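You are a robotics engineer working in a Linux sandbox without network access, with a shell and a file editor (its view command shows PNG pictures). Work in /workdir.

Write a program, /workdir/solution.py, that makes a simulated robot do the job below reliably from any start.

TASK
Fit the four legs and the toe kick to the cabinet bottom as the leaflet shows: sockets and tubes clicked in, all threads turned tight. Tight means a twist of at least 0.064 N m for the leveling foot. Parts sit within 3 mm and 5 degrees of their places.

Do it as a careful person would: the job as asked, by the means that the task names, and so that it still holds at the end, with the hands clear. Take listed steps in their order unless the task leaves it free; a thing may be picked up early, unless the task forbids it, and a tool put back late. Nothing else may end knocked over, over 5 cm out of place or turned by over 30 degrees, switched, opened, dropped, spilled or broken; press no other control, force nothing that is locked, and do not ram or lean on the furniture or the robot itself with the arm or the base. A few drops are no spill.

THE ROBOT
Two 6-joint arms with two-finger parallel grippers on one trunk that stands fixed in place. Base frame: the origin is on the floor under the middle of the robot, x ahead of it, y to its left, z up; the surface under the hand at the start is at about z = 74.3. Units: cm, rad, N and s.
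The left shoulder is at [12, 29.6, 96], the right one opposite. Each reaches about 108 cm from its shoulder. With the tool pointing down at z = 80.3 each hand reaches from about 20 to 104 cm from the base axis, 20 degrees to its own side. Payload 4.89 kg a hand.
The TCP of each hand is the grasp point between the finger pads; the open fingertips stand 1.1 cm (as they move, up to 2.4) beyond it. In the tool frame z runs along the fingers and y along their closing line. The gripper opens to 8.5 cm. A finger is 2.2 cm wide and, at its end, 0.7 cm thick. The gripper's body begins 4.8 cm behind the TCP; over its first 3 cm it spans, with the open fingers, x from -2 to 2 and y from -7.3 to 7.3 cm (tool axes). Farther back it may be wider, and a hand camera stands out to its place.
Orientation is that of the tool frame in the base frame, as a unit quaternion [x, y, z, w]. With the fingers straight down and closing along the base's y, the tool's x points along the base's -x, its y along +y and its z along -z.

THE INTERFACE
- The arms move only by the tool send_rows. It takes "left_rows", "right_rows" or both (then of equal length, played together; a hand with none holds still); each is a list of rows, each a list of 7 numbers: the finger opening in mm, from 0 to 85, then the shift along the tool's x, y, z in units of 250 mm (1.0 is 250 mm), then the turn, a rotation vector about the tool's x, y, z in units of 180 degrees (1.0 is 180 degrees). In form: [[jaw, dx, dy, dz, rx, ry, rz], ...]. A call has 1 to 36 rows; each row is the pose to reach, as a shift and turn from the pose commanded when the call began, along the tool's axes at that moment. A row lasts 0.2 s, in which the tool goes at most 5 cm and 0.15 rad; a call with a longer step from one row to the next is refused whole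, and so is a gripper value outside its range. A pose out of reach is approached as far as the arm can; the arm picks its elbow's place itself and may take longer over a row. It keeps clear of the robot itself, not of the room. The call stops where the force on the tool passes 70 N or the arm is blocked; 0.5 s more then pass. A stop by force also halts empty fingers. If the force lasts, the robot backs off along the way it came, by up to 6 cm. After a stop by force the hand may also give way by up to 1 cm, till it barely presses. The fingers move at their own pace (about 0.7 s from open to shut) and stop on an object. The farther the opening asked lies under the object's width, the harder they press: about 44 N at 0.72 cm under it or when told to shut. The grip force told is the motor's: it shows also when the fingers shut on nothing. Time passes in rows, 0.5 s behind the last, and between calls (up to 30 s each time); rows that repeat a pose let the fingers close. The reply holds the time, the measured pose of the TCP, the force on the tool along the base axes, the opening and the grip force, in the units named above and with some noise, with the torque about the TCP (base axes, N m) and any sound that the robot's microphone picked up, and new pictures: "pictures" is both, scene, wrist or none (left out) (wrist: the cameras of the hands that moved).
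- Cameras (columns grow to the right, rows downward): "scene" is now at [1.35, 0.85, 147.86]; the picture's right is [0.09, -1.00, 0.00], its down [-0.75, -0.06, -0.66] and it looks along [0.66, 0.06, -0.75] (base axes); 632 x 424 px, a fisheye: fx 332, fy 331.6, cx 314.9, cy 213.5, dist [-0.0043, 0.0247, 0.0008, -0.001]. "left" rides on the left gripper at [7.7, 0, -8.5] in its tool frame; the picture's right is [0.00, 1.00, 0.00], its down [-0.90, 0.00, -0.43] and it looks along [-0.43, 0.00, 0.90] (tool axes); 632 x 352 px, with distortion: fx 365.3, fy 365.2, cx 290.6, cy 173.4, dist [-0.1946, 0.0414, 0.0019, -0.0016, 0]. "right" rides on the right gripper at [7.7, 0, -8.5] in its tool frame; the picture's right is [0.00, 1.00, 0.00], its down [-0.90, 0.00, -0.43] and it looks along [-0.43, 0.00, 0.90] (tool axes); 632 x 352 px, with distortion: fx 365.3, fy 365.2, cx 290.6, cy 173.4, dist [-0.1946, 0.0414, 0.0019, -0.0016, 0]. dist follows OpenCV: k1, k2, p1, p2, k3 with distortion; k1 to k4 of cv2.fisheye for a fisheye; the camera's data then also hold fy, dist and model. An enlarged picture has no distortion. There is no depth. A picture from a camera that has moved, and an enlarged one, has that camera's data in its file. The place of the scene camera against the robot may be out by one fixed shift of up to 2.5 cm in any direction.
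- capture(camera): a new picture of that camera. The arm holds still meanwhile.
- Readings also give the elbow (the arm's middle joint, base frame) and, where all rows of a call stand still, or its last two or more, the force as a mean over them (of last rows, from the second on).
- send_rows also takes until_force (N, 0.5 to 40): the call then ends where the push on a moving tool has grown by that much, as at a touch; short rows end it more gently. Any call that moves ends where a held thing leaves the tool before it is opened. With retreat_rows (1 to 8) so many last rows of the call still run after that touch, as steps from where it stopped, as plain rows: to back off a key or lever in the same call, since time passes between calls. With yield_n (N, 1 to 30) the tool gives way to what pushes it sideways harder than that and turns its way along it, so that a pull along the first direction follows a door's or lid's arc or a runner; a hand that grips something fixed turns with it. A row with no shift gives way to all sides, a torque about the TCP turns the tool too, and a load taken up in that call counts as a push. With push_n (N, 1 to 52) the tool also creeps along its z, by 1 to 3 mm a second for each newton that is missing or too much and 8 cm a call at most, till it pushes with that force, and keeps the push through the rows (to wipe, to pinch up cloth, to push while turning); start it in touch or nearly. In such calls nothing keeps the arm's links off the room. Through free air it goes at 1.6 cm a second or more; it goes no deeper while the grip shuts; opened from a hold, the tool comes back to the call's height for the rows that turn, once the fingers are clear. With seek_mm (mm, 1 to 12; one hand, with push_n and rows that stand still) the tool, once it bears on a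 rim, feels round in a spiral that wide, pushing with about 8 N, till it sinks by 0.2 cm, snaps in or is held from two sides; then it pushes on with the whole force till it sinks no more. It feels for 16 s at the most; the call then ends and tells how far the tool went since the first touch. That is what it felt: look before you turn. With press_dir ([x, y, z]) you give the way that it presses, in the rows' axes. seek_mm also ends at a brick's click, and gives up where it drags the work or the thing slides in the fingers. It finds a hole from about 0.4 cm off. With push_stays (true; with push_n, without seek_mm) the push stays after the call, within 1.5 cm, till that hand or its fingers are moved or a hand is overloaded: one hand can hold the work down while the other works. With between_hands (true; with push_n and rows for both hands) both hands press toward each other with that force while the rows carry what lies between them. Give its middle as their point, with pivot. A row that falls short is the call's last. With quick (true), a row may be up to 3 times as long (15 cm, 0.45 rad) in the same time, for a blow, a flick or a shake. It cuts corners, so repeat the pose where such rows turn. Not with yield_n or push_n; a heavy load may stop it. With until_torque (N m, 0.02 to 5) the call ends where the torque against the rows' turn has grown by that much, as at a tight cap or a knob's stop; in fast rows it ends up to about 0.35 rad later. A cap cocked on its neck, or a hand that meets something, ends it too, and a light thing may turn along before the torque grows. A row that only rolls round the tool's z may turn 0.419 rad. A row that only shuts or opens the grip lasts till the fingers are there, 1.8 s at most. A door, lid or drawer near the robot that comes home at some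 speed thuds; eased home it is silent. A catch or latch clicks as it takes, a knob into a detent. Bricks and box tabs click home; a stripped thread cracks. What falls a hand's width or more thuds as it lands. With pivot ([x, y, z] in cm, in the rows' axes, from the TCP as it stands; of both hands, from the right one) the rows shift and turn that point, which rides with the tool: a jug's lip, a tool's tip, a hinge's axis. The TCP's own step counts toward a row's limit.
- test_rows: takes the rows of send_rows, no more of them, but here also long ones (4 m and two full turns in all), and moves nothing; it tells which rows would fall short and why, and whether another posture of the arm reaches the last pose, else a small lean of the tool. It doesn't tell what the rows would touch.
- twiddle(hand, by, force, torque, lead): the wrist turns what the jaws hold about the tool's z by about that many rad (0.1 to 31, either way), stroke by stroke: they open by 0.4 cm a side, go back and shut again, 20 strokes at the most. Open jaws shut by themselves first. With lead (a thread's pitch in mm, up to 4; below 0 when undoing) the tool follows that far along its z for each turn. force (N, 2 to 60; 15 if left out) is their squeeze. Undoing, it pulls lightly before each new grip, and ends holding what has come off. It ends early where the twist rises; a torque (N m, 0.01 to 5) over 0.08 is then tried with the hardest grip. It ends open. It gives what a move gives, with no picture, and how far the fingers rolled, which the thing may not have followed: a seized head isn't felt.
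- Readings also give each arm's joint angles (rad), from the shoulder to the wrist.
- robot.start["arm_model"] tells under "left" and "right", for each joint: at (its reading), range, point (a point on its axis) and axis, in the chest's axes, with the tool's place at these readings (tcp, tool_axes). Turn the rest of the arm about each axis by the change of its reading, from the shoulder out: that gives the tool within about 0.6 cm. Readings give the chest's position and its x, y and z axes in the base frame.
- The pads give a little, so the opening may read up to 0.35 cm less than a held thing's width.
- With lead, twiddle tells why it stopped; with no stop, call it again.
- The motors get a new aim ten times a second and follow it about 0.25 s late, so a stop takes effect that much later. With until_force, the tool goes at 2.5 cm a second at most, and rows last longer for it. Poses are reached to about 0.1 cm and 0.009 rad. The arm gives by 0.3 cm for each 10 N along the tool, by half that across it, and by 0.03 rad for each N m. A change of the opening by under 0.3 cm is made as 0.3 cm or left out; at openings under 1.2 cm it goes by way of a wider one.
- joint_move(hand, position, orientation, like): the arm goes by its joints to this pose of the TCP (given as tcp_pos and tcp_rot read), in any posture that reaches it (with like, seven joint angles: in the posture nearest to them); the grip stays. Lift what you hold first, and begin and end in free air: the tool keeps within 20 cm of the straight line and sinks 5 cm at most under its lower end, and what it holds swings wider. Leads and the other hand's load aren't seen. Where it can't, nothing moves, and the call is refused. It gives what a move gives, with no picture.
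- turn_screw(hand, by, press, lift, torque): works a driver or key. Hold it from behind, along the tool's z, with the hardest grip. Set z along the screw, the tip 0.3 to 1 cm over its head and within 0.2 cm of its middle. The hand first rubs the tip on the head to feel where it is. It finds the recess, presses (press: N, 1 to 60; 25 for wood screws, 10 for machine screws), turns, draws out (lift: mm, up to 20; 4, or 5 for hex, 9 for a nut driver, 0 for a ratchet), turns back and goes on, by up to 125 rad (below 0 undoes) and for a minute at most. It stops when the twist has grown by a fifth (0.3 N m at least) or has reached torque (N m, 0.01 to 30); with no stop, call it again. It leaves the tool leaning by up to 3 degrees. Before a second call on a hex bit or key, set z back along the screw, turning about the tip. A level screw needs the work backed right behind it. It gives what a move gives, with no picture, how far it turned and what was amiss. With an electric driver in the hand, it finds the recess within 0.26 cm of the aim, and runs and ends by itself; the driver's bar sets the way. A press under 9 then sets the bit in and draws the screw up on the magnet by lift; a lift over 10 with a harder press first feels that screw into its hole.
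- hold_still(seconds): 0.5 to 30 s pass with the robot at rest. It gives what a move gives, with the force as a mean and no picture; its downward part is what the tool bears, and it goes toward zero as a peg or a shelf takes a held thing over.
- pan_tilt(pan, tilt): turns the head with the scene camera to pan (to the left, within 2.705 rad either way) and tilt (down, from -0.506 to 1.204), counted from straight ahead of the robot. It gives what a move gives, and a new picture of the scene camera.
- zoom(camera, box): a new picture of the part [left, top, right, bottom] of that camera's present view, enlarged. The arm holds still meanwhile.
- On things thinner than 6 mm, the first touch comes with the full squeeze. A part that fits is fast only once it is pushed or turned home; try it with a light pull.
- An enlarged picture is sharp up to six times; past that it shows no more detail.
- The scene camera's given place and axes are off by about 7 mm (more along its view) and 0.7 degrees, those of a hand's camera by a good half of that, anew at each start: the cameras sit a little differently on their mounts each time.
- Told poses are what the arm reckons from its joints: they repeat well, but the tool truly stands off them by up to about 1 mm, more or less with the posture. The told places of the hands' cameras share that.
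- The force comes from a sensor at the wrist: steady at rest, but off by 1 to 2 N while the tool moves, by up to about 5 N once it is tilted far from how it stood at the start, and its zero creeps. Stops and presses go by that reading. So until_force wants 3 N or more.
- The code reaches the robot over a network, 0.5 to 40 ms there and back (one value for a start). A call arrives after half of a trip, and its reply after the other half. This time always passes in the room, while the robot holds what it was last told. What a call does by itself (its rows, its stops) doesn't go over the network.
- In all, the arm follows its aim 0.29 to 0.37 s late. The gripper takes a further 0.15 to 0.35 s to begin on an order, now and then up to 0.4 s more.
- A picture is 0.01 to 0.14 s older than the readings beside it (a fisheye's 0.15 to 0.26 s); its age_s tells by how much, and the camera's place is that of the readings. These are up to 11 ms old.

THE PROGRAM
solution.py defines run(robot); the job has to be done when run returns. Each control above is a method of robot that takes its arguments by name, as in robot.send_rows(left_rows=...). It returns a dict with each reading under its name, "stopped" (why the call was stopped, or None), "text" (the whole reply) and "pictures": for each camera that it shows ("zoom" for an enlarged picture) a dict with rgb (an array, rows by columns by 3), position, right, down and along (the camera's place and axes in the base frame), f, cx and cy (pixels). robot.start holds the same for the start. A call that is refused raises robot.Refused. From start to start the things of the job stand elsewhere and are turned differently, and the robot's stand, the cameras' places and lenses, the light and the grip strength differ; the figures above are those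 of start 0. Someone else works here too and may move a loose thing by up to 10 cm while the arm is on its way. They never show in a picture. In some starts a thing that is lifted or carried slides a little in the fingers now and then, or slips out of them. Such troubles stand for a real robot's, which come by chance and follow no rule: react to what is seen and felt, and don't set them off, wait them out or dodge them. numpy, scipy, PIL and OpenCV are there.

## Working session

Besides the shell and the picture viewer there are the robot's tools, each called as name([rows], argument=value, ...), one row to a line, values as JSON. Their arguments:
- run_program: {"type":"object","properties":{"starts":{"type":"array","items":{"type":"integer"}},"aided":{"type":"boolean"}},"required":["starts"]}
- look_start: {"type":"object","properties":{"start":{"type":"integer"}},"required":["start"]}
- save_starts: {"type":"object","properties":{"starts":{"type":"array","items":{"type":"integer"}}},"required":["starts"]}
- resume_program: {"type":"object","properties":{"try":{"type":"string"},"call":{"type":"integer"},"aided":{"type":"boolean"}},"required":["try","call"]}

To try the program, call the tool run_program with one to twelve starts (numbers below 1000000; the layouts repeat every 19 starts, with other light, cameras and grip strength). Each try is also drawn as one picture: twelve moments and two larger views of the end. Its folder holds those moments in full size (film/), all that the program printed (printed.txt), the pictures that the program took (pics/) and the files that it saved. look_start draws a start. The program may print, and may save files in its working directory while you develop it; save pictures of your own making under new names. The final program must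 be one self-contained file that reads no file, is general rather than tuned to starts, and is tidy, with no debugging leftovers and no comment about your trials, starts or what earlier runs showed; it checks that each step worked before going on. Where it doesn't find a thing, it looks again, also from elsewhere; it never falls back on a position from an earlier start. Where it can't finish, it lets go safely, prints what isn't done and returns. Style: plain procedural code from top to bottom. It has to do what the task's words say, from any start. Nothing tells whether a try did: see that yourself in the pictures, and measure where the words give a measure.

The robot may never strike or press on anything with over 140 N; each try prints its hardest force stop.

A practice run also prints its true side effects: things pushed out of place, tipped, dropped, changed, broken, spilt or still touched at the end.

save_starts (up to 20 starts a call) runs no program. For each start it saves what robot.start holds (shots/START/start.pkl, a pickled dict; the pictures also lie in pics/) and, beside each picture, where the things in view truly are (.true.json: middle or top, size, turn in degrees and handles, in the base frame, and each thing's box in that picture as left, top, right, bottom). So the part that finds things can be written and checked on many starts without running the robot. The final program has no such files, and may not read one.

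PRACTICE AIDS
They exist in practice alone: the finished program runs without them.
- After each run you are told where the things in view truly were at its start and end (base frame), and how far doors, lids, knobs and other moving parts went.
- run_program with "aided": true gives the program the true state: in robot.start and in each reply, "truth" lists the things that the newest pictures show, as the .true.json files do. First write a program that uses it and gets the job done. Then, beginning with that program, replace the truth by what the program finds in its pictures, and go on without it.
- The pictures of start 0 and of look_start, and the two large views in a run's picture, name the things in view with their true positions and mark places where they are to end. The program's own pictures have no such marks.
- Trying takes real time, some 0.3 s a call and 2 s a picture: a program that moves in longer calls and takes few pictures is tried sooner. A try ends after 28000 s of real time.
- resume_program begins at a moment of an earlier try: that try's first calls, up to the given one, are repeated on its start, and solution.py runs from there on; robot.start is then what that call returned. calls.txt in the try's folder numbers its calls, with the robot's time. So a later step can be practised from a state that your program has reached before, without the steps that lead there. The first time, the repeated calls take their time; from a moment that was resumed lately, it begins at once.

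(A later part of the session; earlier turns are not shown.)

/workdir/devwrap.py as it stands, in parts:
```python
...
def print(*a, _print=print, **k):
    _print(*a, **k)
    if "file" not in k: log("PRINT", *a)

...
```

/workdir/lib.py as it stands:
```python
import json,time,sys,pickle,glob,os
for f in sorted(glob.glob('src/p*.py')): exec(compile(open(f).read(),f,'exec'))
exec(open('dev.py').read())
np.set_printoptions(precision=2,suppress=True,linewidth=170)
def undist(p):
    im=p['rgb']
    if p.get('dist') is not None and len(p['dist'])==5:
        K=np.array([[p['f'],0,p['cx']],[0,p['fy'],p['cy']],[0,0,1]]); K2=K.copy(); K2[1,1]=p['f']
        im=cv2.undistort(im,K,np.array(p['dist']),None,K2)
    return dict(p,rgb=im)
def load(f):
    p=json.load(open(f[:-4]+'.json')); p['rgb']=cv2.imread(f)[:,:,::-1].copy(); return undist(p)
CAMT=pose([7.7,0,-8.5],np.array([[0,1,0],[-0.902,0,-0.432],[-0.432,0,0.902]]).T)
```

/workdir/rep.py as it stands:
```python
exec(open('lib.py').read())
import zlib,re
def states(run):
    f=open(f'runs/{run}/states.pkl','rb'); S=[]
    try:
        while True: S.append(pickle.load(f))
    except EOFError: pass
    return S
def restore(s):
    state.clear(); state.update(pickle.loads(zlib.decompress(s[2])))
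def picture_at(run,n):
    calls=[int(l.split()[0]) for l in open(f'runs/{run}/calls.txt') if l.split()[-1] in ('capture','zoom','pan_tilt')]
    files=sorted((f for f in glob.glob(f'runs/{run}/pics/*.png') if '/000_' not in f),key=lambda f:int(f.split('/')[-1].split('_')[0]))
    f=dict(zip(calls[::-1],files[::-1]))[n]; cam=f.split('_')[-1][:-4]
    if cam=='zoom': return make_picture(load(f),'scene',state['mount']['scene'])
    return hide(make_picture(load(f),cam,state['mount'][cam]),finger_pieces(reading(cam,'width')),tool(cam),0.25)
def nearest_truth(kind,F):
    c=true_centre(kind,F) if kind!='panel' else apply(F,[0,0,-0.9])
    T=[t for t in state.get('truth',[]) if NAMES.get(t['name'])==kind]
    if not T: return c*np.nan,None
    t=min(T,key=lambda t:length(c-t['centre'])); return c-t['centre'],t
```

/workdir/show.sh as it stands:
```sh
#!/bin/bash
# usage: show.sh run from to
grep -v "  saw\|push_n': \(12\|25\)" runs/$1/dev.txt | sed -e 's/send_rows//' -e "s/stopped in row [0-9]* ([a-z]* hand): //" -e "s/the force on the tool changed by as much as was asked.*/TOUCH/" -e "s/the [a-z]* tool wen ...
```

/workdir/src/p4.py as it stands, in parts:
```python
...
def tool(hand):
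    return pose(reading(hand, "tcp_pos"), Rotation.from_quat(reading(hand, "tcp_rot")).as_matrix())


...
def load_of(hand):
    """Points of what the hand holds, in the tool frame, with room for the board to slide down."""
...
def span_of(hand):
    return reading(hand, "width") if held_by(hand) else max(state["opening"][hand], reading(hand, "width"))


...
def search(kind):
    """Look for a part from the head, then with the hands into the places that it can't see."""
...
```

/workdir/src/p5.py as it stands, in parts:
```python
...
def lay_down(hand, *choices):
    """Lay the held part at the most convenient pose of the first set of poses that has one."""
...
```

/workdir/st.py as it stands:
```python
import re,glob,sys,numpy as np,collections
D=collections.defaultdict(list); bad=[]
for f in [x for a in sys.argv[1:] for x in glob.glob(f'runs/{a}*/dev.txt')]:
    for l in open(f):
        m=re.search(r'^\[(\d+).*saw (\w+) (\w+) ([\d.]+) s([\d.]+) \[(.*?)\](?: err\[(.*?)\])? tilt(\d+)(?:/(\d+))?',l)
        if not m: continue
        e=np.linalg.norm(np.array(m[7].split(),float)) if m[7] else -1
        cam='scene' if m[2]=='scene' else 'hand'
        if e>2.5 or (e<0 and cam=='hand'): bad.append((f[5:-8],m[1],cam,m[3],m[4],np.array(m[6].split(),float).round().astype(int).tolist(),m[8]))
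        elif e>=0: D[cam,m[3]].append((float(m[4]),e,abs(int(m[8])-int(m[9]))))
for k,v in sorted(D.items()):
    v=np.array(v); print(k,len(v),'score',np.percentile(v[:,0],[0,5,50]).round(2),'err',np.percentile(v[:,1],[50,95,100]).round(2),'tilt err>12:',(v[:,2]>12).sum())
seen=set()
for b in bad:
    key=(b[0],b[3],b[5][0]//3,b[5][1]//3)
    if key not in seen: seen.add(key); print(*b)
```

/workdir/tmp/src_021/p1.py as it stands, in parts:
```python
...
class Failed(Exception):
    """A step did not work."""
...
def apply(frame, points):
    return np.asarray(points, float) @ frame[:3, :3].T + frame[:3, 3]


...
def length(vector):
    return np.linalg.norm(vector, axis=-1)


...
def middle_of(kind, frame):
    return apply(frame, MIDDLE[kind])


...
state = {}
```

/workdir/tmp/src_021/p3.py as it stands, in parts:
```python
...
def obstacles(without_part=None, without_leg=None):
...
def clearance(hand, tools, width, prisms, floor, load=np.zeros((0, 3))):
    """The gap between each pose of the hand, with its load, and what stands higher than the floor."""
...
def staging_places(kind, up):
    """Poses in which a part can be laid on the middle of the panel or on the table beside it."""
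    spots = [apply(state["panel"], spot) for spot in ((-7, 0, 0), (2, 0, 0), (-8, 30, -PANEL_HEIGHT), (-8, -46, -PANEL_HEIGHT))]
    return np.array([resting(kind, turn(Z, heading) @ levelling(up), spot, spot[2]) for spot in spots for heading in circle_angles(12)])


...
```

```bash
cd /workdir && ./show.sh 025_start48 331 381; cat ov.py
```

```text
[331 t799] held foot share 0.88 moved [-0.04 -0.04 -0.08] [ 0. -0. 1.3] [86.48 -2.85 92.41] err[-0.02 0.25 -0.09] tilt6/6 yaw-118.5/-96.0
[331 t799] panel share 0.73 moved [-0.02 0.07 -0. ] -0.0149 [79.5 -7.62 75.22] err[0. 0.28 0.02] tilt0/0 yaw7.3/-83.0
[334 t806] r {'until_force': 7} [87.11 3.06 89.3 ] F [-0.3, 0.1, 3.6] T [0.0, 0.05, 0.0] w 5.06 []
[334 t806] entered: off goal [-0.03 0.04 1.31]
[335 t808] r {'push_n': 4} [87.05 3.34 89.25] F [0.8, -0.3, 3.5] T [0.06, -0.04, 0.01] w 5.06 []
[335 t808] let go at [ 7.9 10.92 8.71]
[338 t882] twiddle r {'hand': 'right', 'by': 25, 'torque': 0.11, 'lead': 4} [86.93 3.57 88.25] F [-0.8, 0.4, -0.7] T [-0.07, -0.11, -0.02] w 7.39 ['fingers rolled: 5.463', 'strokes: 8', 'stopped: the twist at t
[341 t888] r {'until_force': 4} [86.68 3.03 90.4 ] F [-0.6, 0.3, 0.6] T [-0.03, -0.09, -0.02] w 2.59 ["TOUCH
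[342 t889] felt height 11.82
[346 t907] twiddle r {'hand': 'right', 'by': -2, 'torque': 0.2, 'lead': -4} [86.36 3.63 88.1 ] F [-0.5, 0.9, 0.3] T [-0.12, -0.06, -0.02] w 7.36 ['fingers rolled: -2.007', 'strokes: 2']
[347 t972] twiddle r {'hand': 'right', 'by': 25, 'torque': 0.11, 'lead': 4} [84.88 4.72 88.53] F [-1.1, 0.9, -0.2] T [-0.12, -0.14, -0.04] w 7.36 ['fingers rolled: 5.131', 'strokes: 7']
[348 t1029] twiddle r {'hand': 'right', 'by': 25, 'torque': 0.11, 'lead': 4} [84.45 5.01 87.8 ] F [0.0, 0.3, -0.7] T [-0.05, 0.01, -0.04] w 7.52 ['fingers rolled: 11.03', 'strokes: 6', 'stopped: the twist at th
[351 t1036] r {'until_force': 4} [86.2 2.63 90.42] F [-0.4, 0.8, -0.5] T [-0.11, -0.06, -0.02] w 2.56 []
[352 t1038] r {'until_force': 4} [86.57 2.84 89.47] F [-0.2, 0.8, 0.6] T [-0.09, -0.02, -0.03] w 2.56 ["TOUCH
[353 t1040] felt height 10.92
[353 t1040] ======== install foot (-5.2, -9.8) cpu 52
[353 t1040] plan ('foot', (-5.2, -9.8)) right 0.5 [ 72.79 -56. 75.73] None grasp tilt 0.00
[356 t1047] plan ('foot', (-5.2, -9.8)) right 0.5 [ 72.8 -56.02 75.73] right grasp tilt 0.00
[358 t1052] r {'until_force': 7} [ 72.78 -56.03 77.49] F [-0.1, 0.4, -0.7] T [-0.06, 0.0, -0.03] w 6.66 []
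[359 t1054] picked [ 72.78 -56.04 77.53] w 5.06
[361 t1059] held foot share 0.96 moved [ 0.06 -0. -0.07] [-0. -0.1 0.8] [ 74.51 -12.96 94.03] err[ 0.01 0.14 -0.07] tilt0/0 yaw30.5/84.0
[361 t1059] PRINT Trouble: the panel is not where it was
[362 t1060] r {'until_force': 15} [ 74.45 -12.99 95.97] F [-0.7, 0.1, -1.6] T [-0.03, -0.09, -0.03] w 5.06 []
[363 t1060] held foot share 0.96 moved [-0.02 -0.01 0.03] [ 0. -0.1 -0.8] [ 74.5 -12.98 94.12] err[ 0. 0.12 -0.08] tilt0/0 yaw29.7/84.0
[365 t1066] r {'until_force': 3.5} [81.42 -7.4 79.65] F [-1.0, 0.8, -0.2] T [-0.1, -0.16, 0.01] w 5.06 ["TOUCH
[365 t1066] let go at [ 1.95 0.25 -0.04]
[368 t1071] r {'until_force': 15} [81.42 -7.42 87.63] F [-0.1, 0.4, -0.9] T [-0.06, 0.0, -0.03] w 6.69 []
[373 t1076] survey [77.84 -6.64 75.22] tilt0 ffs
[373 t1076] ======== install foot (-5.2, -9.8) cpu 57
[373 t1076] plan ('foot', (-5.2, -9.8)) right 0.5 [81.49 -7.45 77.83] None grasp tilt 0.00
[376 t1086] plan ('foot', (-5.2, -9.8)) right 0.5 [81.41 -7.34 77.82] right grasp tilt 0.00
[378 t1092] r {'until_force': 7} [81.4 -7.36 79.57] F [-0.7, 1.1, -0.7] T [-0.17, -0.09, -0.02] w 6.66 []
[379 t1094] picked [81.4 -7.36 79.61] w 5.09
[381 t1097] held foot share 0.97 moved [ 0.01 0.06 -0.04] [-0. -0.1 1.2] [ 72.3 -12.75 94.11] err[0. 0.15 0.01] tilt0/0 yaw1.0/101.0
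[381 t1097] panel share 0.54 moved [-0.01 0.11 -0.01] 0.0009 [77.83 -6.53 75.21] err[0.03 0.17 0.01] tilt0/0 yaw12.8/-77.0
import sys,glob,cv2,numpy as np
d=sys.argv[1]; ims=[]
for t in sys.argv[2:]:
    n,tag=t.split('_'); ims.append(cv2.imread(glob.glob(f'runs/{d}/o{int(n):04d}_{tag}*.jpg')[0]))
h=max(i.shape[0] for i in ims); ims=[np.pad(i,((0,h-i.shape[0]),(0,0),(0,0))) for i in ims]
if len(ims)%2: ims.append(ims[0]*0)
cv2.imwrite('tmp/a.png',np.vstack([np.hstack(ims[i:i+2]) for i in range(0,len(ims),2)]))
```

```bash
cd /workdir && ./show.sh 025_start48 166 179; cat > t26.py <<'E'
exec(open('rep.py').read())
S=states('025_start48')
for s in S:
    if 160<s[0]<210:
        restore(s); print(s[0],s[1],[(t['name'][-6:],t['centre'],t['yaw']) for t in state['truth'] if 'panel' in t['name'] or 'socket' in t['name']])
P=[]
for n in range(19):
    for f in glob.glob(f'shots/{n}/pics/*scene.true.json'):
        J=json.load(open(f)); J=J if isinstance(J,list) else J.get('things',J)
        P+=[(n,t['centre'][:2]) for t in J if 'panel' in t['name']]
print(P)
E
python3 t26.py; grep -c . runs/025_start48/calls.txt; ls runs/025_start48/film
```

```text
[166 t344] held tube share 0.77 moved [-0.03 -0. 0.08] [ 0. 0. -0.5] [ 70.53 -16.03 86.3 ] err[ 0.13 -0.03 -0. ] tilt51/52 yaw125.6/123.0
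[166 t344] panel share 0.79 moved [ 0.18 -0.22 0. ] 0.0017 [81.66 -4.01 75.21] err[ 0.16 -0.01 0.01] tilt0/0 yaw0.1/-90.0
[171 t356] l {'until_force': 7} [ 75.01 -13.12 83.64] F [1.9, -1.4, 1.1] T [-0.03, -0.06, -0.04] w 3.39 []
[171 t356] entered: off goal [0.03 0.02 0.24]
[174 t361] l {'push_n': 38} [ 74.87 -13.16 83.4 ] F [1.1, -1.9, 36.6] T [-0.28, -0.6, -0.08] w 3.36 ['heard: snap']
[177 t364] let go at [-5.19 -9.9 0.87]
[179 t367] ======== install tube (-5.2, 9.8) cpu 25
[179 t367] plan ('tube', (-5.2, 9.8)) left 4.7 STAGE [84.35 40. 75.71] None grasp tilt 1.65
166 held [('socket', [90.7, 5.8, 77.0], 0.0), ('socket', [76.3, -13.8, 77.0], 90.0), ('socket', [90.7, -13.8, 77.0], 90.0), ('socket', [76.3, 5.8, 77.0], -90.0), (' panel', [81.5, -4.0, 75.2], -90.0)]
179 install [('socket', [90.7, 5.8, 77.0], 0.0), ('socket', [76.3, -13.8, 77.0], 90.0), ('socket', [90.7, -13.8, 77.0], 90.0), ('socket', [76.3, 5.8, 77.0], -90.0), (' panel', [81.5, -4.0, 75.2], -90.0)]
182 note [('socket', [90.7, 5.8, 77.0], 0.0), ('socket', [76.3, -13.8, 77.0], 90.0), ('socket', [90.7, -13.8, 77.0], 90.0), ('socket', [76.3, 5.8, 77.0], -90.0)]
187 held [('socket', [90.7, 5.8, 77.0], 0.0), ('socket', [76.3, -13.8, 77.0], 90.0), ('socket', [90.7, -13.8, 77.0], 90.0), ('socket', [76.3, 5.8, 77.0], -90.0)]
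199 note [('socket', [87.2, 3.1, 77.0], 8.0), ('socket', [75.8, -18.3, 77.0], 98.0), ('socket', [90.0, -16.3, 77.0], 98.0), ('socket', [73.0, 1.1, 77.0], -81.0), (' panel', [79.5, -7.9, 75.2], -82.0)]
207 note [('socket', [87.2, 3.1, 77.0], 8.0), ('socket', [75.8, -18.3, 77.0], 98.0), ('socket', [90.0, -16.3, 77.0], 98.0), ('socket', [73.0, 1.1, 77.0], -81.0)]
207 note [('socket', [87.2, 3.1, 77.0], 8.0), ('socket', [75.8, -18.3, 77.0], 98.0), ('socket', [90.0, -16.3, 77.0], 98.0), ('socket', [73.0, 1.1, 77.0], -81.0)]
207 note [('socket', [87.2, 3.1, 77.0], 8.0), ('socket', [75.8, -18.3, 77.0], 98.0), ('socket', [90.0, -16.3, 77.0], 98.0), ('socket', [73.0, 1.1, 77.0], -81.0)]
207 install [('socket', [87.2, 3.1, 77.0], 8.0), ('socket', [75.8, -18.3, 77.0], 98.0), ('socket', [90.0, -16.3, 77.0], 98.0), ('socket', [73.0, 1.1, 77.0], -81.0)]
209 note [('socket', [87.2, 3.1, 77.0], 8.0), ('socket', [75.8, -18.3, 77.0], 98.0), ('socket', [90.0, -16.3, 77.0], 98.0), ('socket', [73.0, 1.1, 77.0], -81.0), (' panel', [79.5, -7.9, 75.2], -82.0)]
[(0, [71.5, 1.0]), (1, [71.5, 11.0]), (2, [61.5, 6.0]), (3, [66.5, 16.0]), (4, [76.5, 16.0]), (5, [66.5, 11.0]), (6, [76.5, 1.0]), (7, [81.5, 1.0]), (8, [76.5, 16.0]), (9, [81.5, 16.0]), (10, [81.5, -4.0]), (11, [66.5, 11.0]), (12, [81.5, 1.0]), (13, [61.5, 16.0]), (14, [66.5, 6.0]), (15, [66.5, 6.0]), (16, [71.5, 16.0]), (17, [71.5, 1.0]), (18, [66.5, 11.0])]
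456
00_0s.png
01_35s.png
02_85s.png
03_121s.png
04_174s.png
05_249s.png
06_392s.png
07_543s.png
08_776s.png
09_1029s.png
10_1242s.png
11_1441s.png
```

```bash
cd /workdir && sed -n 185,194p runs/025_start48/calls.txt; cat > t26.py <<'E'
exec(open('rep.py').read())
S=states('025_start48')
s=[s for s in S if s[0]==187][0]; restore(s)
print(state['fitted'].keys(), tool('left')[:3,3])
def go(hand,*goals,**k):
    G=np.array(goals); L=np.array([apply(g,load_of(hand))[:,2].min() for g in G])
    print(np.c_[G[:,:3,3],G[:,:3,2],L,clearance(hand,G,span_of(hand),obstacles(),state['table']+1,load_of(hand))]); raise SystemExit
def hand_picture(h): raise Failed()
def park(h): pass
import types
state['opening']['left']=0
def measure_held(p): return None
def hand_picture(h): return None
places=staging_places('tube',X)
best=min(places,key=lambda p:length(middle_of('tube',p)[:2]-[74.66,-4.16])+length(p[:2,3]-(state['panel'][:2,3]+[-3.29,-2.3])))
lay_down('left',best[None])
E
python3 t26.py; cp runs/025_start48/film/06_392s.png tmp/a.png
```

```text
185 381.9 s send_rows
186 383.2 s send_rows
187 383.2 s capture
188 387.9 s send_rows
189 389.0 s send_rows
190 390.0 s send_rows
191 391.1 s send_rows
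192 392.1 s send_rows
193 393.5 s send_rows
194 394.6 s send_rows
dict_keys([('socket', (9.2, -9.8)), ('socket', (9.2, 9.8)), ('socket', (-5.2, -9.8)), ('socket', (-5.2, 9.8)), ('tube', (9.2, -9.8)), ('tube', (9.2, 9.8)), ('tube', (-5.2, -9.8))]) [83.88 40.99 81.77]
[[83.88 40.99 81.77 -0.02  0.08 -1.   79.04  3.5 ]
 [83.88 40.99 81.77 -0.02  0.08 -1.   79.04  3.5 ]
 [83.2  38.03 81.74 -0.03  0.07 -1.   79.    3.5 ]
 [82.52 35.07 81.71 -0.03  0.07 -1.   78.96  3.5 ]
 [81.83 32.1  81.68 -0.03  0.07 -1.   78.92  3.5 ]
 [81.15 29.14 81.66 -0.03  0.06 -1.   78.89  3.5 ]
 [80.47 26.18 81.63 -0.03  0.06 -1.   78.85  3.5 ]
 [79.79 23.22 81.6  -0.04  0.06 -1.   78.82  3.5 ]
 [79.11 20.25 81.57 -0.04  0.05 -1.   78.79  3.5 ]
 [78.43 17.29 81.54 -0.04  0.05 -1.   78.76  3.5 ]
 [77.74 14.33 81.51 -0.05  0.05 -1.   78.73  2.87]
 [77.06 11.37 81.49 -0.05  0.05 -1.   78.71  1.36]
 [76.38  8.41 81.46 -0.05  0.04 -1.   78.68  0.37]
 [75.7   5.44 81.43 -0.06  0.04 -1.   78.66  0.33]
 [75.02  2.48 81.4  -0.06  0.04 -1.   78.64  0.3 ]
 [74.34 -0.48 81.37 -0.07  0.04 -1.   78.63  2.17]
 [73.65 -3.44 81.34 -0.07  0.04 -1.   78.61  2.5 ]
 [73.65 -3.44 81.34 -0.07  0.04 -1.   78.61  2.5 ]
 [73.65 -3.44 79.84 -0.07  0.04 -1.   77.11  1.  ]]
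```

View /workdir/tmp/a.png

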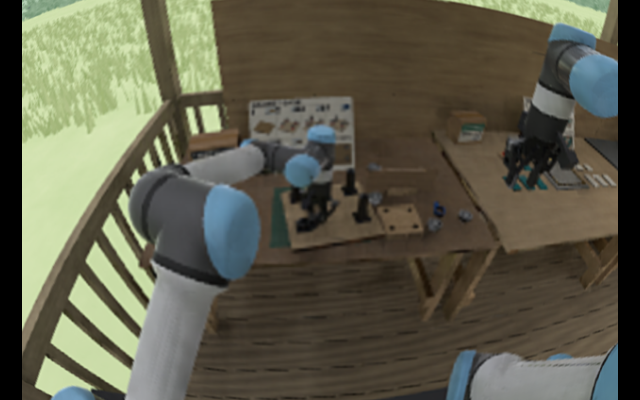

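```bash
cd /workdir && for s in 41 42 43; do grep "PRINT Trouble" runs/025_start$s/dev.txt | cut -c1-100; done; N=$(grep "no foot could" runs/025_start42/dev.txt | sed 's/\[\([0-9]*\).*/\1/'); ./show.sh 025_start42 $((N-75)) $((N+25)) | grep -v "twiddle\|felt\|entered"
```

```text
[186 t392] PRINT Trouble: the fingers met something on the way to the clip
[347 t1092] PRINT Trouble: no foot could be taken up
[402 t1299] PRINT Trouble: the board slipped from the grip
[79 t154] PRINT Trouble: the fingers missed the socket
[272 t784] l {'until_force': 4} [85.84 25.6 89.44] F [0.5, 0.7, 1.1] T [-0.09, 0.1, 0.02] w 2.64 ["TOUCH
[273 t785] ======== install foot (-5.2, -9.8) cpu 39
[273 t785] plan ('foot', (-5.2, -9.8)) right 0.5 [ 68.32 -37.63 75.76] None grasp tilt 0.00
[276 t795] plan ('foot', (-5.2, -9.8)) right 0.5 [ 68.57 -37.5 75.76] right grasp tilt 0.00
[278 t802] r {'until_force': 7} [ 68.58 -37.55 77.57] F [-1.2, -0.6, 0.5] T [0.11, -0.17, -0.01] w 6.63 []
[279 t804] picked [ 68.59 -37.55 77.6 ] w 5.02
[281 t808] held foot share 1.00 moved [-0.04 -0.03 0. ] [-0. 0. 0.4] [67.23 10.01 93.88] err[ 0.13 0.01 -0.02] tilt0/1 yaw45.5/-24.0
[281 t808] panel share 0.67 moved [0.19 0.03 0. ] -0.0027 [76.61 15.99 75.27] err[ 0.21 -0.01 0.07] tilt0/0 yaw-1.3/-91.0
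[283 t814] r {'until_force': 7} [71.17 6.36 88.57] F [-1.6, -1.0, 6.0] T [0.16, 0.01, 0.0] w 5.02 []
[284 t816] r {'push_n': 4} [71.17 6.22 88.51] F [-1.0, -3.6, 2.5] T [0.06, -0.08, 0.01] w 5.02 []
[284 t816] let go at [-5.49 -9.78 8.78]
[292 t920] r {'until_force': 4} [71.21 6.37 89.48] F [-0.3, 0.5, 1.9] T [-0.02, -0.05, -0.01] w 2.64 ["TOUCH
[293 t921] ======== install foot (-5.2, 9.8) cpu 43
[293 t921] plan ('foot', (-5.2, 9.8)) right 8.9 STAGE [78.89 -7.83 76.56] None grasp tilt 1.65
[295 t926] plan ('foot', (-5.2, 9.8)) left 8.7 STAGE [79. -7.8 76.56] right grasp tilt 1.80
[299 t941] plan ('foot', (-5.2, 9.8)) right 8.9 STAGE [78.9 -7.84 76.56] left grasp tilt 1.65
[303 t954] plan ('foot', (-5.2, 9.8)) left 8.7 STAGE [79.02 -7.79 76.56] right grasp tilt 1.80
[307 t968] plan ('foot', (-5.2, 9.8)) right 8.9 STAGE [78.91 -7.82 76.56] left grasp tilt 1.65
[311 t980] plan ('foot', (-5.2, 9.8)) left 8.7 STAGE [79.05 -7.79 76.56] right grasp tilt 1.80
[315 t992] plan ('foot', (-5.2, 9.8)) right 8.9 STAGE [78.92 -7.82 76.56] left grasp tilt 1.65
[319 t1004] plan ('foot', (-5.2, 9.8)) left 8.7 STAGE [79.05 -7.79 76.56] right grasp tilt 1.80
[323 t1018] plan ('foot', (-5.2, 9.8)) right 8.9 STAGE [78.82 -7.8 76.56] left grasp tilt 1.65
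[327 t1030] plan ('foot', (-5.2, 9.8)) left 8.7 STAGE [79.05 -7.8 76.56] right grasp tilt 1.80
[331 t1043] plan ('foot', (-5.2, 9.8)) right 8.9 STAGE [78.93 -7.82 76.56] left grasp tilt 1.65
[335 t1055] plan ('foot', (-5.2, 9.8)) left 8.7 STAGE [79.05 -7.79 76.56] right grasp tilt 1.80
[339 t1067] plan ('foot', (-5.2, 9.8)) right 8.9 STAGE [78.91 -7.82 76.56] left grasp tilt 1.65
[343 t1078] plan ('foot', (-5.2, 9.8)) left 8.7 STAGE [79.04 -7.8 76.56] right grasp tilt 1.80
[347 t1092] PRINT Trouble: no foot could be taken up
[348 t1095] l {'until_force': 15} [77.61 -7.69 89.26] F [-0.1, 0.5, -0.1] T [-0.06, -0.03, -0.04] w 8.51 []
[353 t1100] survey [76.45 15.82 75.27] tilt0 f
[353 t1100] ======== install foot (-5.2, 9.8) cpu 68
[353 t1100] plan ('foot', (-5.2, 9.8)) right 8.9 STAGE [78.88 -7.97 76.56] None grasp tilt 1.65
[355 t1109] plan ('foot', (-5.2, 9.8)) right 8.9 STAGE [79.03 -7.78 76.56] right grasp tilt 1.65
[357 t1115] r {'until_force': 7} [80. -7.86 77.25] F [-0.7, -0.9, 1.5] T [0.14, -0.06, 0.01] w 6.63 []
[358 t1117] picked [80.01 -7.86 77.28] w 4.95
[360 t1118] held foot share 1.00 moved [ 0.03 0.02 -0.07] [0. 0.1 1.4] [78.97 -7.8 81.58] err[0.07 0. 0.08] tilt90/90 yaw-95.2/87.0
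[363 t1126] r {'until_force': 3.5} [69.78 16.03 79.1 ] F [-1.4, -0.3, 0.0] T [-0.01, -0.18, 0.07] w 4.95 ["TOUCH
[363 t1126] let go at [-8.32 0.19 0.6 ]
[365 t1129] plan ('foot', (-5.2, 9.8)) left 2.0 [69.43 16. 77.89] None grasp tilt 0.00
[369 t1140] plan ('foot', (-5.2, 9.8)) left 2.0 [69.49 15.94 77.82] left grasp tilt 0.00
[372 t1147] l {'until_force': 7} [71.15 15.91 79.28] F [2.7, -1.1, 0.0] T [0.11, 0.36, -0.03] w 6.63 []
```

```bash
cd /workdir && ./show.sh 025_start41 178 200; grep "^\[18[2-4].*saw.*clip" runs/025_start41/dev.txt | cut -c1-150; echo; ./show.sh 025_start43 70 92;  grep "^\[7[3-6].*saw.*socket" runs/025_start43/dev.txt | cut -c1-150; echo; ./show.sh 025_start42 396 432 | cut -c1-170; python3 st.py 025 | head -30; python3 st2.py 025
```

```text
[179 t375] let go at [-4.89 9.86 0.81]
[181 t378] ======== install clip (-5.2, -9.8) cpu 21
[181 t378] plan ('clip', (-5.2, -9.8)) right 0.5 [ 70.05 -32.45 75.13] None grasp tilt 0.00
[184 t387] plan ('clip', (-5.2, -9.8)) right 0.5 [ 70.06 -32.43 75.13] right grasp tilt 0.00
[186 t392] r {'until_force': 7} [ 70.11 -32.39 77.56] F [-0.3, -0.1, 0.4] T [-0.01, -0.02, 0.0] w 5.91 ["TOUCH
[186 t392] PRINT Trouble: the fingers met something on the way to the clip
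[187 t394] r {'until_force': 15} [ 70.08 -32.38 81.55] F [0.3, 0.4, 0.0] T [-0.09, 0.06, -0.01] w 5.91 []
[191 t398] survey [66.47 15.94 75.2 ] tilt0 ccffff
[191 t398] ======== install clip (-5.2, -9.8) cpu 25
[191 t398] plan ('clip', (-5.2, -9.8)) right 0.6 [ 50.99 -33. 75.13] None grasp tilt 0.00
[193 t406] plan ('clip', (-5.2, -9.8)) right 0.6 [ 50.96 -32.98 75.13] right grasp tilt 0.00
[195 t412] r {'until_force': 7} [ 50.98 -32.97 76.49] F [0.1, 0.5, 0.2] T [-0.1, 0.06, 0.01] w 5.91 []
[196 t414] picked [ 50.97 -32.97 76.51] w 4.29
[199 t420] held clip share 1.00 moved [-0.15 -0.15 0.05] [-0. 0. 0.7] [55.89 8.56 94.55] err[-0.01 -0.14 0.05] tilt0/0 yaw0.7/-90.0
[199 t420] panel share 0.82 moved [ 0.05 0.01 -0. ] 0.0016 [66.52 15.95 75.2 ] err[ 0.12 -0.05 -0. ] tilt0/0 yaw-0.2/-90.0
[184 t387]   saw right clip 0.84 s1.00 [ 69.3  -32.17  75.13] err[ 0.1  -0.07 -0.07] tilt0/0 yaw-18.5/-108.0

[71 t138] let go at [ 9.13 9.8 -0.74]
[73 t141] ======== install socket (-5.2, -9.8) cpu 15
[73 t141] plan ('socket', (-5.2, -9.8)) left 0.7 [70.68 63.56 75.78] None grasp tilt 0.15
[75 t145] plan ('socket', (-5.2, -9.8)) left 0.8 [70.73 63.59 75.78] left grasp tilt 0.15
[77 t151] l {'until_force': 7} [70.62 63.48 78.43] F [-1.2, 0.1, 0.6] T [-0.03, -0.18, -0.01] w 5.6 []
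[79 t154] PRINT Trouble: the fingers missed the socket
[80 t156] l {'until_force': 15} [70.59 63.45 82.46] F [-0.6, -0.8, -1.4] T [0.13, -0.13, -0.01] w 5.6 []
[84 t161] survey [66.52 11.02 75.25] tilt0 ccffffsstttt
[84 t161] ======== install socket (-5.2, -9.8) cpu 23
[84 t161] plan ('socket', (-5.2, -9.8)) left 1.0 [62.55 67.25 75.78] None grasp tilt 0.15
[86 t172] plan ('socket', (-5.2, -9.8)) left 1.0 [62.54 67.3 75.79] left grasp tilt 0.15
[88 t178] l {'until_force': 7} [62.47 67.17 78.38] F [-1.1, -0.1, 0.3] T [0.0, -0.16, -0.03] w 5.65 []
[89 t180] picked [62.47 67.17 78.39] w 3.73
[92 t185] held socket share 0.98 moved [-0.11 0. 0.07] [-0. 0. 0.4] [58.58 6.11 83.58] err[-0.02 0.01 0.08] tilt0/0 yaw0.4/0.0
[92 t185] panel share 0.64 moved [ 0.06 -0.01 0.01] 0.0023 [66.58 11.01 75.26] err[0.08 0.01 0.06] tilt0/0 yaw0.2/-90.0
[75 t145]   saw left socket 0.88 s1.00 [70.73 63.59 75.78] err[ 0.13  0.09 -0.02] tilt0/0 yaw79.3/79.0

[398 t1293] r {'until_force': 7} [ 86.16 -16.4 82.14] F [-1.4, -0.5, 0.7] T [0.08, -0.18, -0.01] w 4.03 []
[399 t1294] picked [ 86.11 -16.4 82.14] w 1.19
[401 t1297] r {} [ 86.04 -16.45 95.96] F [-0.5, -0.4, 0.5] T [0.09, -0.04, 0.0] w 0.0 ['the held thing left the tool']
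[402 t1299] PRINT Trouble: the board slipped from the grip
[403 t1302] r {'until_force': 15} [ 86.04 -16.48 99.94] F [-0.9, 0.0, 0.1] T [0.02, -0.12, 0.0] w 0.0 []
[407 t1306] survey [76.36 15.79 75.27] tilt0 
[407 t1306] ======== board
[409 t1314] panel share 0.53 moved [0.2 0.2 0. ] 0.0009 [76.55 15.99 75.28] err[ 0.25 -0.01 0.08] tilt0/0 yaw-2.0/-92.0
[409 t1314] clip angle -0.053 [70.21 6.45 79.93] err[0.21 0.05 0.03] tilt0/0 yaw-5.1/-95.0
[411 t1317] panel share 0.65 moved [-0.09 0. -0. ] -0.0002 [76.46 15.99 75.27] err[ 0.16 -0.01 0.07] tilt0/0 yaw-2.1/-92.0
[411 t1317] clip angle 0.010 [70.82 25.99 79.92] err[0.22 0.09 0.02] tilt0/1 yaw-1.5/-90.0
[416 t1330] r {'until_force': 7} [ 86.04 -17.38 82.17] F [-1.5, -0.1, 0.5] T [0.04, -0.2, 0.0] w 4.03 []
[417 t1332] picked [ 86.01 -17.38 82.17] w 1.19
[421 t1341] board seen [ 0. -0.26 0.05] 0.003 gap 0.29 [64.52 16.08 88.27] err[-0.48 -0.22 0.07] tilt0/0 yaw-1.8/-92.0
[426 t1351] r {'until_force': 6} [66.52 16.43 83.87] F [-0.6, 0.4, -0.9] T [-0.03, -0.09, 0.0] w 1.19 []
[427 t1353] r {'until_force': 6} [66.52 16.43 83.77] F [-0.6, 0.2, -1.0] T [-0.01, -0.08, 0.0] w 1.19 ["TOUCH
[427 t1353] let go at [-9.99 0.37 -0.04]
[432 t1361] panel share 0.62 moved [-0.13 -0.21 -0. ] 0.0001 [76.33 15.78 75.27] tilt0
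[432 t1361] board seen [-0. -0.02 -0.11] 0.006 gap 0.18 [66.51 16.08 81.06] err[-0.39 -0.32 -0.04] tilt0/0 yaw-2.1/-92.0
[432 t1361] PRINT The legs and the toe kick are fitted.
[432 t1361] PRINT END calls 432 time 1361.3 cpu 77 fitted 14
('hand', 'clip') 27 score [0.7  0.74 0.86] err [0.13 0.25 0.25] tilt err>12: 0
('hand', 'foot') 104 score [0.8  0.84 1.09] err [0.1  0.21 0.27] tilt err>12: 0
('hand', 'socket') 61 score [0.81 0.82 0.9 ] err [0.13 0.21 0.3 ] tilt err>12: 0
('hand', 'tube') 74 score [0.64 0.71 0.8 ] err [0.1  0.26 0.37] tilt err>12: 0
('scene', 'clip') 29 score [0.77 0.83 0.92] err [0.17 0.3  0.35] tilt err>12: 0
('scene', 'foot') 118 score [0.66 0.71 1.07] err [0.1  0.43 1.41] tilt err>12: 0
('scene', 'socket') 82 score [0.76 0.81 0.89] err [0.13 0.24 0.3 ] tilt err>12: 0
('scene', 'tube') 100 score [0.52 0.6  0.72] err [0.11 0.31 0.41] tilt err>12: 0
025_start46 384 hand tube 0.57 [54, 20, 76] 90
025_start44 34 scene socket 0.58 [88, 40, 76] 0
025_start45 328 hand tube 0.53 [59, -21, 76] 90
socket n 50 seeks 6 share min 0.66 moved [-0.05  0.03  0.04] [0.07 0.06 0.08] turn [0.03 0.04 0.56] err [0.03 0.01 0.04] [0.05 0.08 0.07] dtilt 0.5 off [0.04 0.11 0.39] {51: 1, 25: 25, 38: 22} 
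tube n 51 seeks 17 share min 0.64 moved [-0.01 -0.01  0.03] [0.12 0.05 0.09] turn [0.3  1.41 3.92] err [0.07 0.02 0.06] [0.06 0.08 0.14] dtilt 1.3 off [0.07 0.27 0.61] {38: 29, 25: 17, 12: 2} 
clip n 25 seeks 17 share min 0.63 moved [-0.07 -0.01  0.07] [0.09 0.07 0.08] turn [0.   0.04 1.62] err [0.03 0.   0.08] [0.05 0.1  0.05] dtilt 0.3 off [0.09 0.18 0.2 ] {} 
foot n 55 seeks 0 share min 0.43 moved [ 0.03  0.01 -0.  ] [0.07 0.05 0.05] turn [0.04 0.04 1.71] err [ 0.02  0.03 -0.  ] [0.04 0.09 0.08] dtilt 0.4 off [0.04 0.06 0.09] {} (9.43, 12.3)
```

```bash
cd /workdir && grep "saw.*clip" runs/025_start41/dev.txt | cut -c1-120 | head; cat > t27.py <<'E'
import glob,re
tot=0
for f in sorted(glob.glob('runs/0[12]*/dev.txt')):
    L=open(f).read().split('\n'); last=None; kind=None; n=0
    for l in L:
        m=re.search(r'======== (?:install )?(\w+)',l)
        if m: kind=m[1]
        if ' picked ' in l: last=l; n+=1; tot+=1
        if 'left the tool' in l and 'send_rows' in l:
            print(f[5:-8],kind,'pick#',n,last[:50],'|',re.sub(r'send_rows|F \[.*T \[.*?\]|  +',' ',l)[:150])
        m=re.search(r'held (\w+) share [\d.]+ moved \[(.*?)\] \[(.*?)\]',l)
        if m and max(abs(float(v)) for v in m[2].split())>0.45: print('   slide',f[5:-8],'pick#',n,m[0])
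print(tot)
E
python3 t27.py
```

```text
[36 t64]   saw scene clip 0.94 s1.00 [ 69.29 -32.2   75.13] err[ 0.09 -0.1  -0.07] tilt0/0 yaw-18.2/-108.0
[36 t64]   saw scene clip 0.93 s1.00 [ 51.34 -32.28  75.13] err[-0.06 -0.18 -0.07] tilt0/0 yaw-117.5/152.0
[184 t387]   saw right clip 0.84 s1.00 [ 69.3  -32.17  75.13] err[ 0.1  -0.07 -0.07] tilt0/0 yaw-18.5/-108.0
[191 t398]   saw scene clip 0.93 s1.00 [ 51.38 -32.3   75.13] err[-0.02 -0.2  -0.07] tilt0/0 yaw-119.0/152.0
[191 t398]   saw scene clip 0.90 s1.00 [ 68.82 -26.5   75.13] err[ 0.12 -0.2  -0.07] tilt0/0 yaw-12.9/-103.0
[193 t406]   saw right clip 0.82 s1.00 [ 51.35 -32.28  75.13] err[-0.05 -0.18 -0.07] tilt0/0 yaw-118.7/152.0
[209 t441]   saw right clip 0.88 s1.00 [ 68.78 -26.45  75.13] err[ 0.08 -0.15 -0.07] tilt0/0 yaw-13.1/-103.0
   slide 011_start0 pick# 6 held tube share 0.81 moved [ 0.56 -0.07 -0.32] [ 0.  -2.6  7.9]
   slide 011_start0 pick# 8 held tube share 0.93 moved [ 0.77 -0.11 -0.48] [-0.7 -2.4  0.1]
   slide 016_start17 pick# 1 held socket share 0.82 moved [ 0.12  0.   -1.03] [ 0.  -4.8 -0.3]
016_start17 tube pick# 10 [213 t479] picked [65.53  2.55 78.76] w 3.35 | [214 t480]   l {} [65.29 4.8 82.94]   w 0.0 ['stopped in row 5 (left hand): the held thing left the tool']
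016_start3 socket pick# 1 [41 t91] picked [52.51 55.92 77.98] w 3.92 | [42 t95]   l {} [69.91 8.59 86.35]   w 0.0 ['stopped in row 17 (left hand): the held thing left the tool']
016_start3 socket pick# 2 [53 t126] picked [66.46 18.26 80.1 ] w 3.81 | [54 t128]   l {} [72.36 13.89 85.29]   w 0.0 ['stopped in row 5 (left hand): the held thing left the tool']
019_start4 socket pick# 1 [40 t86] picked [85.53 44.4  78.  ] w 3.88 | [41 t88]   l {} [84.78 38.08 84.5 ]   w 0.0 ['stopped in row 5 (left hand): the held thing left the tool']
   slide 019_start4 pick# 3 held socket share 0.56 moved [-0.05 -0.27  0.61] [ 0.  -0.   0.3]
   slide 019_start4 pick# 3 held socket share 0.79 moved [-0.01  0.1  -0.58] [-0.   0.   2.2]
020_start11 board pick# 16 [320 t1059] picked [ 75.87 -21.36  83.29] w 1.2 | [322 t1062]   r {} [ 75.85 -21.34 97.08]   w 0.0 ['stopped in row 4 (right hand): the held thing left the tool']
020_start14 socket pick# 1 [39 t82] picked [80.69 31.8  78.04] w 3.8 | [40 t84]   l {} [79.72 25.85 84.44]   w 0.12 ['stopped in row 5 (left hand): the held thing left the tool']
021_start1 socket pick# 2 [58 t117] picked [56.   48.18 78.11] w 3.75 | [59 t120]   l {} [79.37 25.69 86.5 ]   w 2.67 ['stopped in row 14 (left hand): the held thing left the tool']
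   slide 021_start1 pick# 5 held socket share 0.85 moved [0.39 1.08 0.08] [ 0.   0.1 -9.5]
021_start1 board pick# 17 [435 t1330] picked [ 80.91 -21.58  83.22] w 1.2 | [497 t1468]   r {} [ 51.86 -12.72 106.5 ]   w 0.0 ['heard: thud, thud', 'stopped in row 10 (right hand): the held thing left the tool']
021_start15 socket pick# 1 [41 t89] picked [83.57 39.13 78.1 ] w 3.87 | [42 t93]   l {} [71.06 -6.54 86.46]   w 2.52 ['stopped in row 17 (left hand): the held thing left the tool']
021_start16 socket pick# 1 [40 t85] picked [90.54 35.47 78.28] w 3.93 | [41 t86]   l {} [89.15 31.94 84.65]   w 0.0 ['stopped in row 5 (left hand): the held thing left the tool']
021_start18 socket pick# 2 [55 t115] picked [86.95 59.07 78.16] w 3.8 | [56 t117]   l {} [84.87 52.75 84.58]   w 0.23 ['stopped in row 5 (left hand): the held thing left the tool']
025_start38 socket pick# 2 [59 t129] picked [74.71 42.23 78.24] w 3.8 | [60 t130]   l {} [75.26 35.64 84.6 ]   w 0.0 ['stopped in row 5 (left hand): the held thing left the tool']
025_start42 board pick# 17 [399 t1294] picked [ 86.11 -16.4   82.14] w 1.19 | [401 t1297]   r {} [ 86.04 -16.45 95.96]   w 0.0 ['stopped in row 4 (right hand): the held thing left the tool']
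025_start49 tube pick# 7 [139 t290] picked [72.56 46.81 76.83] w 3.4 | [140 t292]   l {} [72.34 40.07 84.14]   w 0.0 ['stopped in row 8 (left hand): the held thing left the tool']
025_start49 tube pick# 10 [198 t427] picked [82.57 41.46 76.85] w 3.37 | [199 t429]   l {} [76.13 35.2 90.32]   w 0.0 ['heard: thud', 'stopped in row 9 (left hand): the held thing left the tool']
647
```

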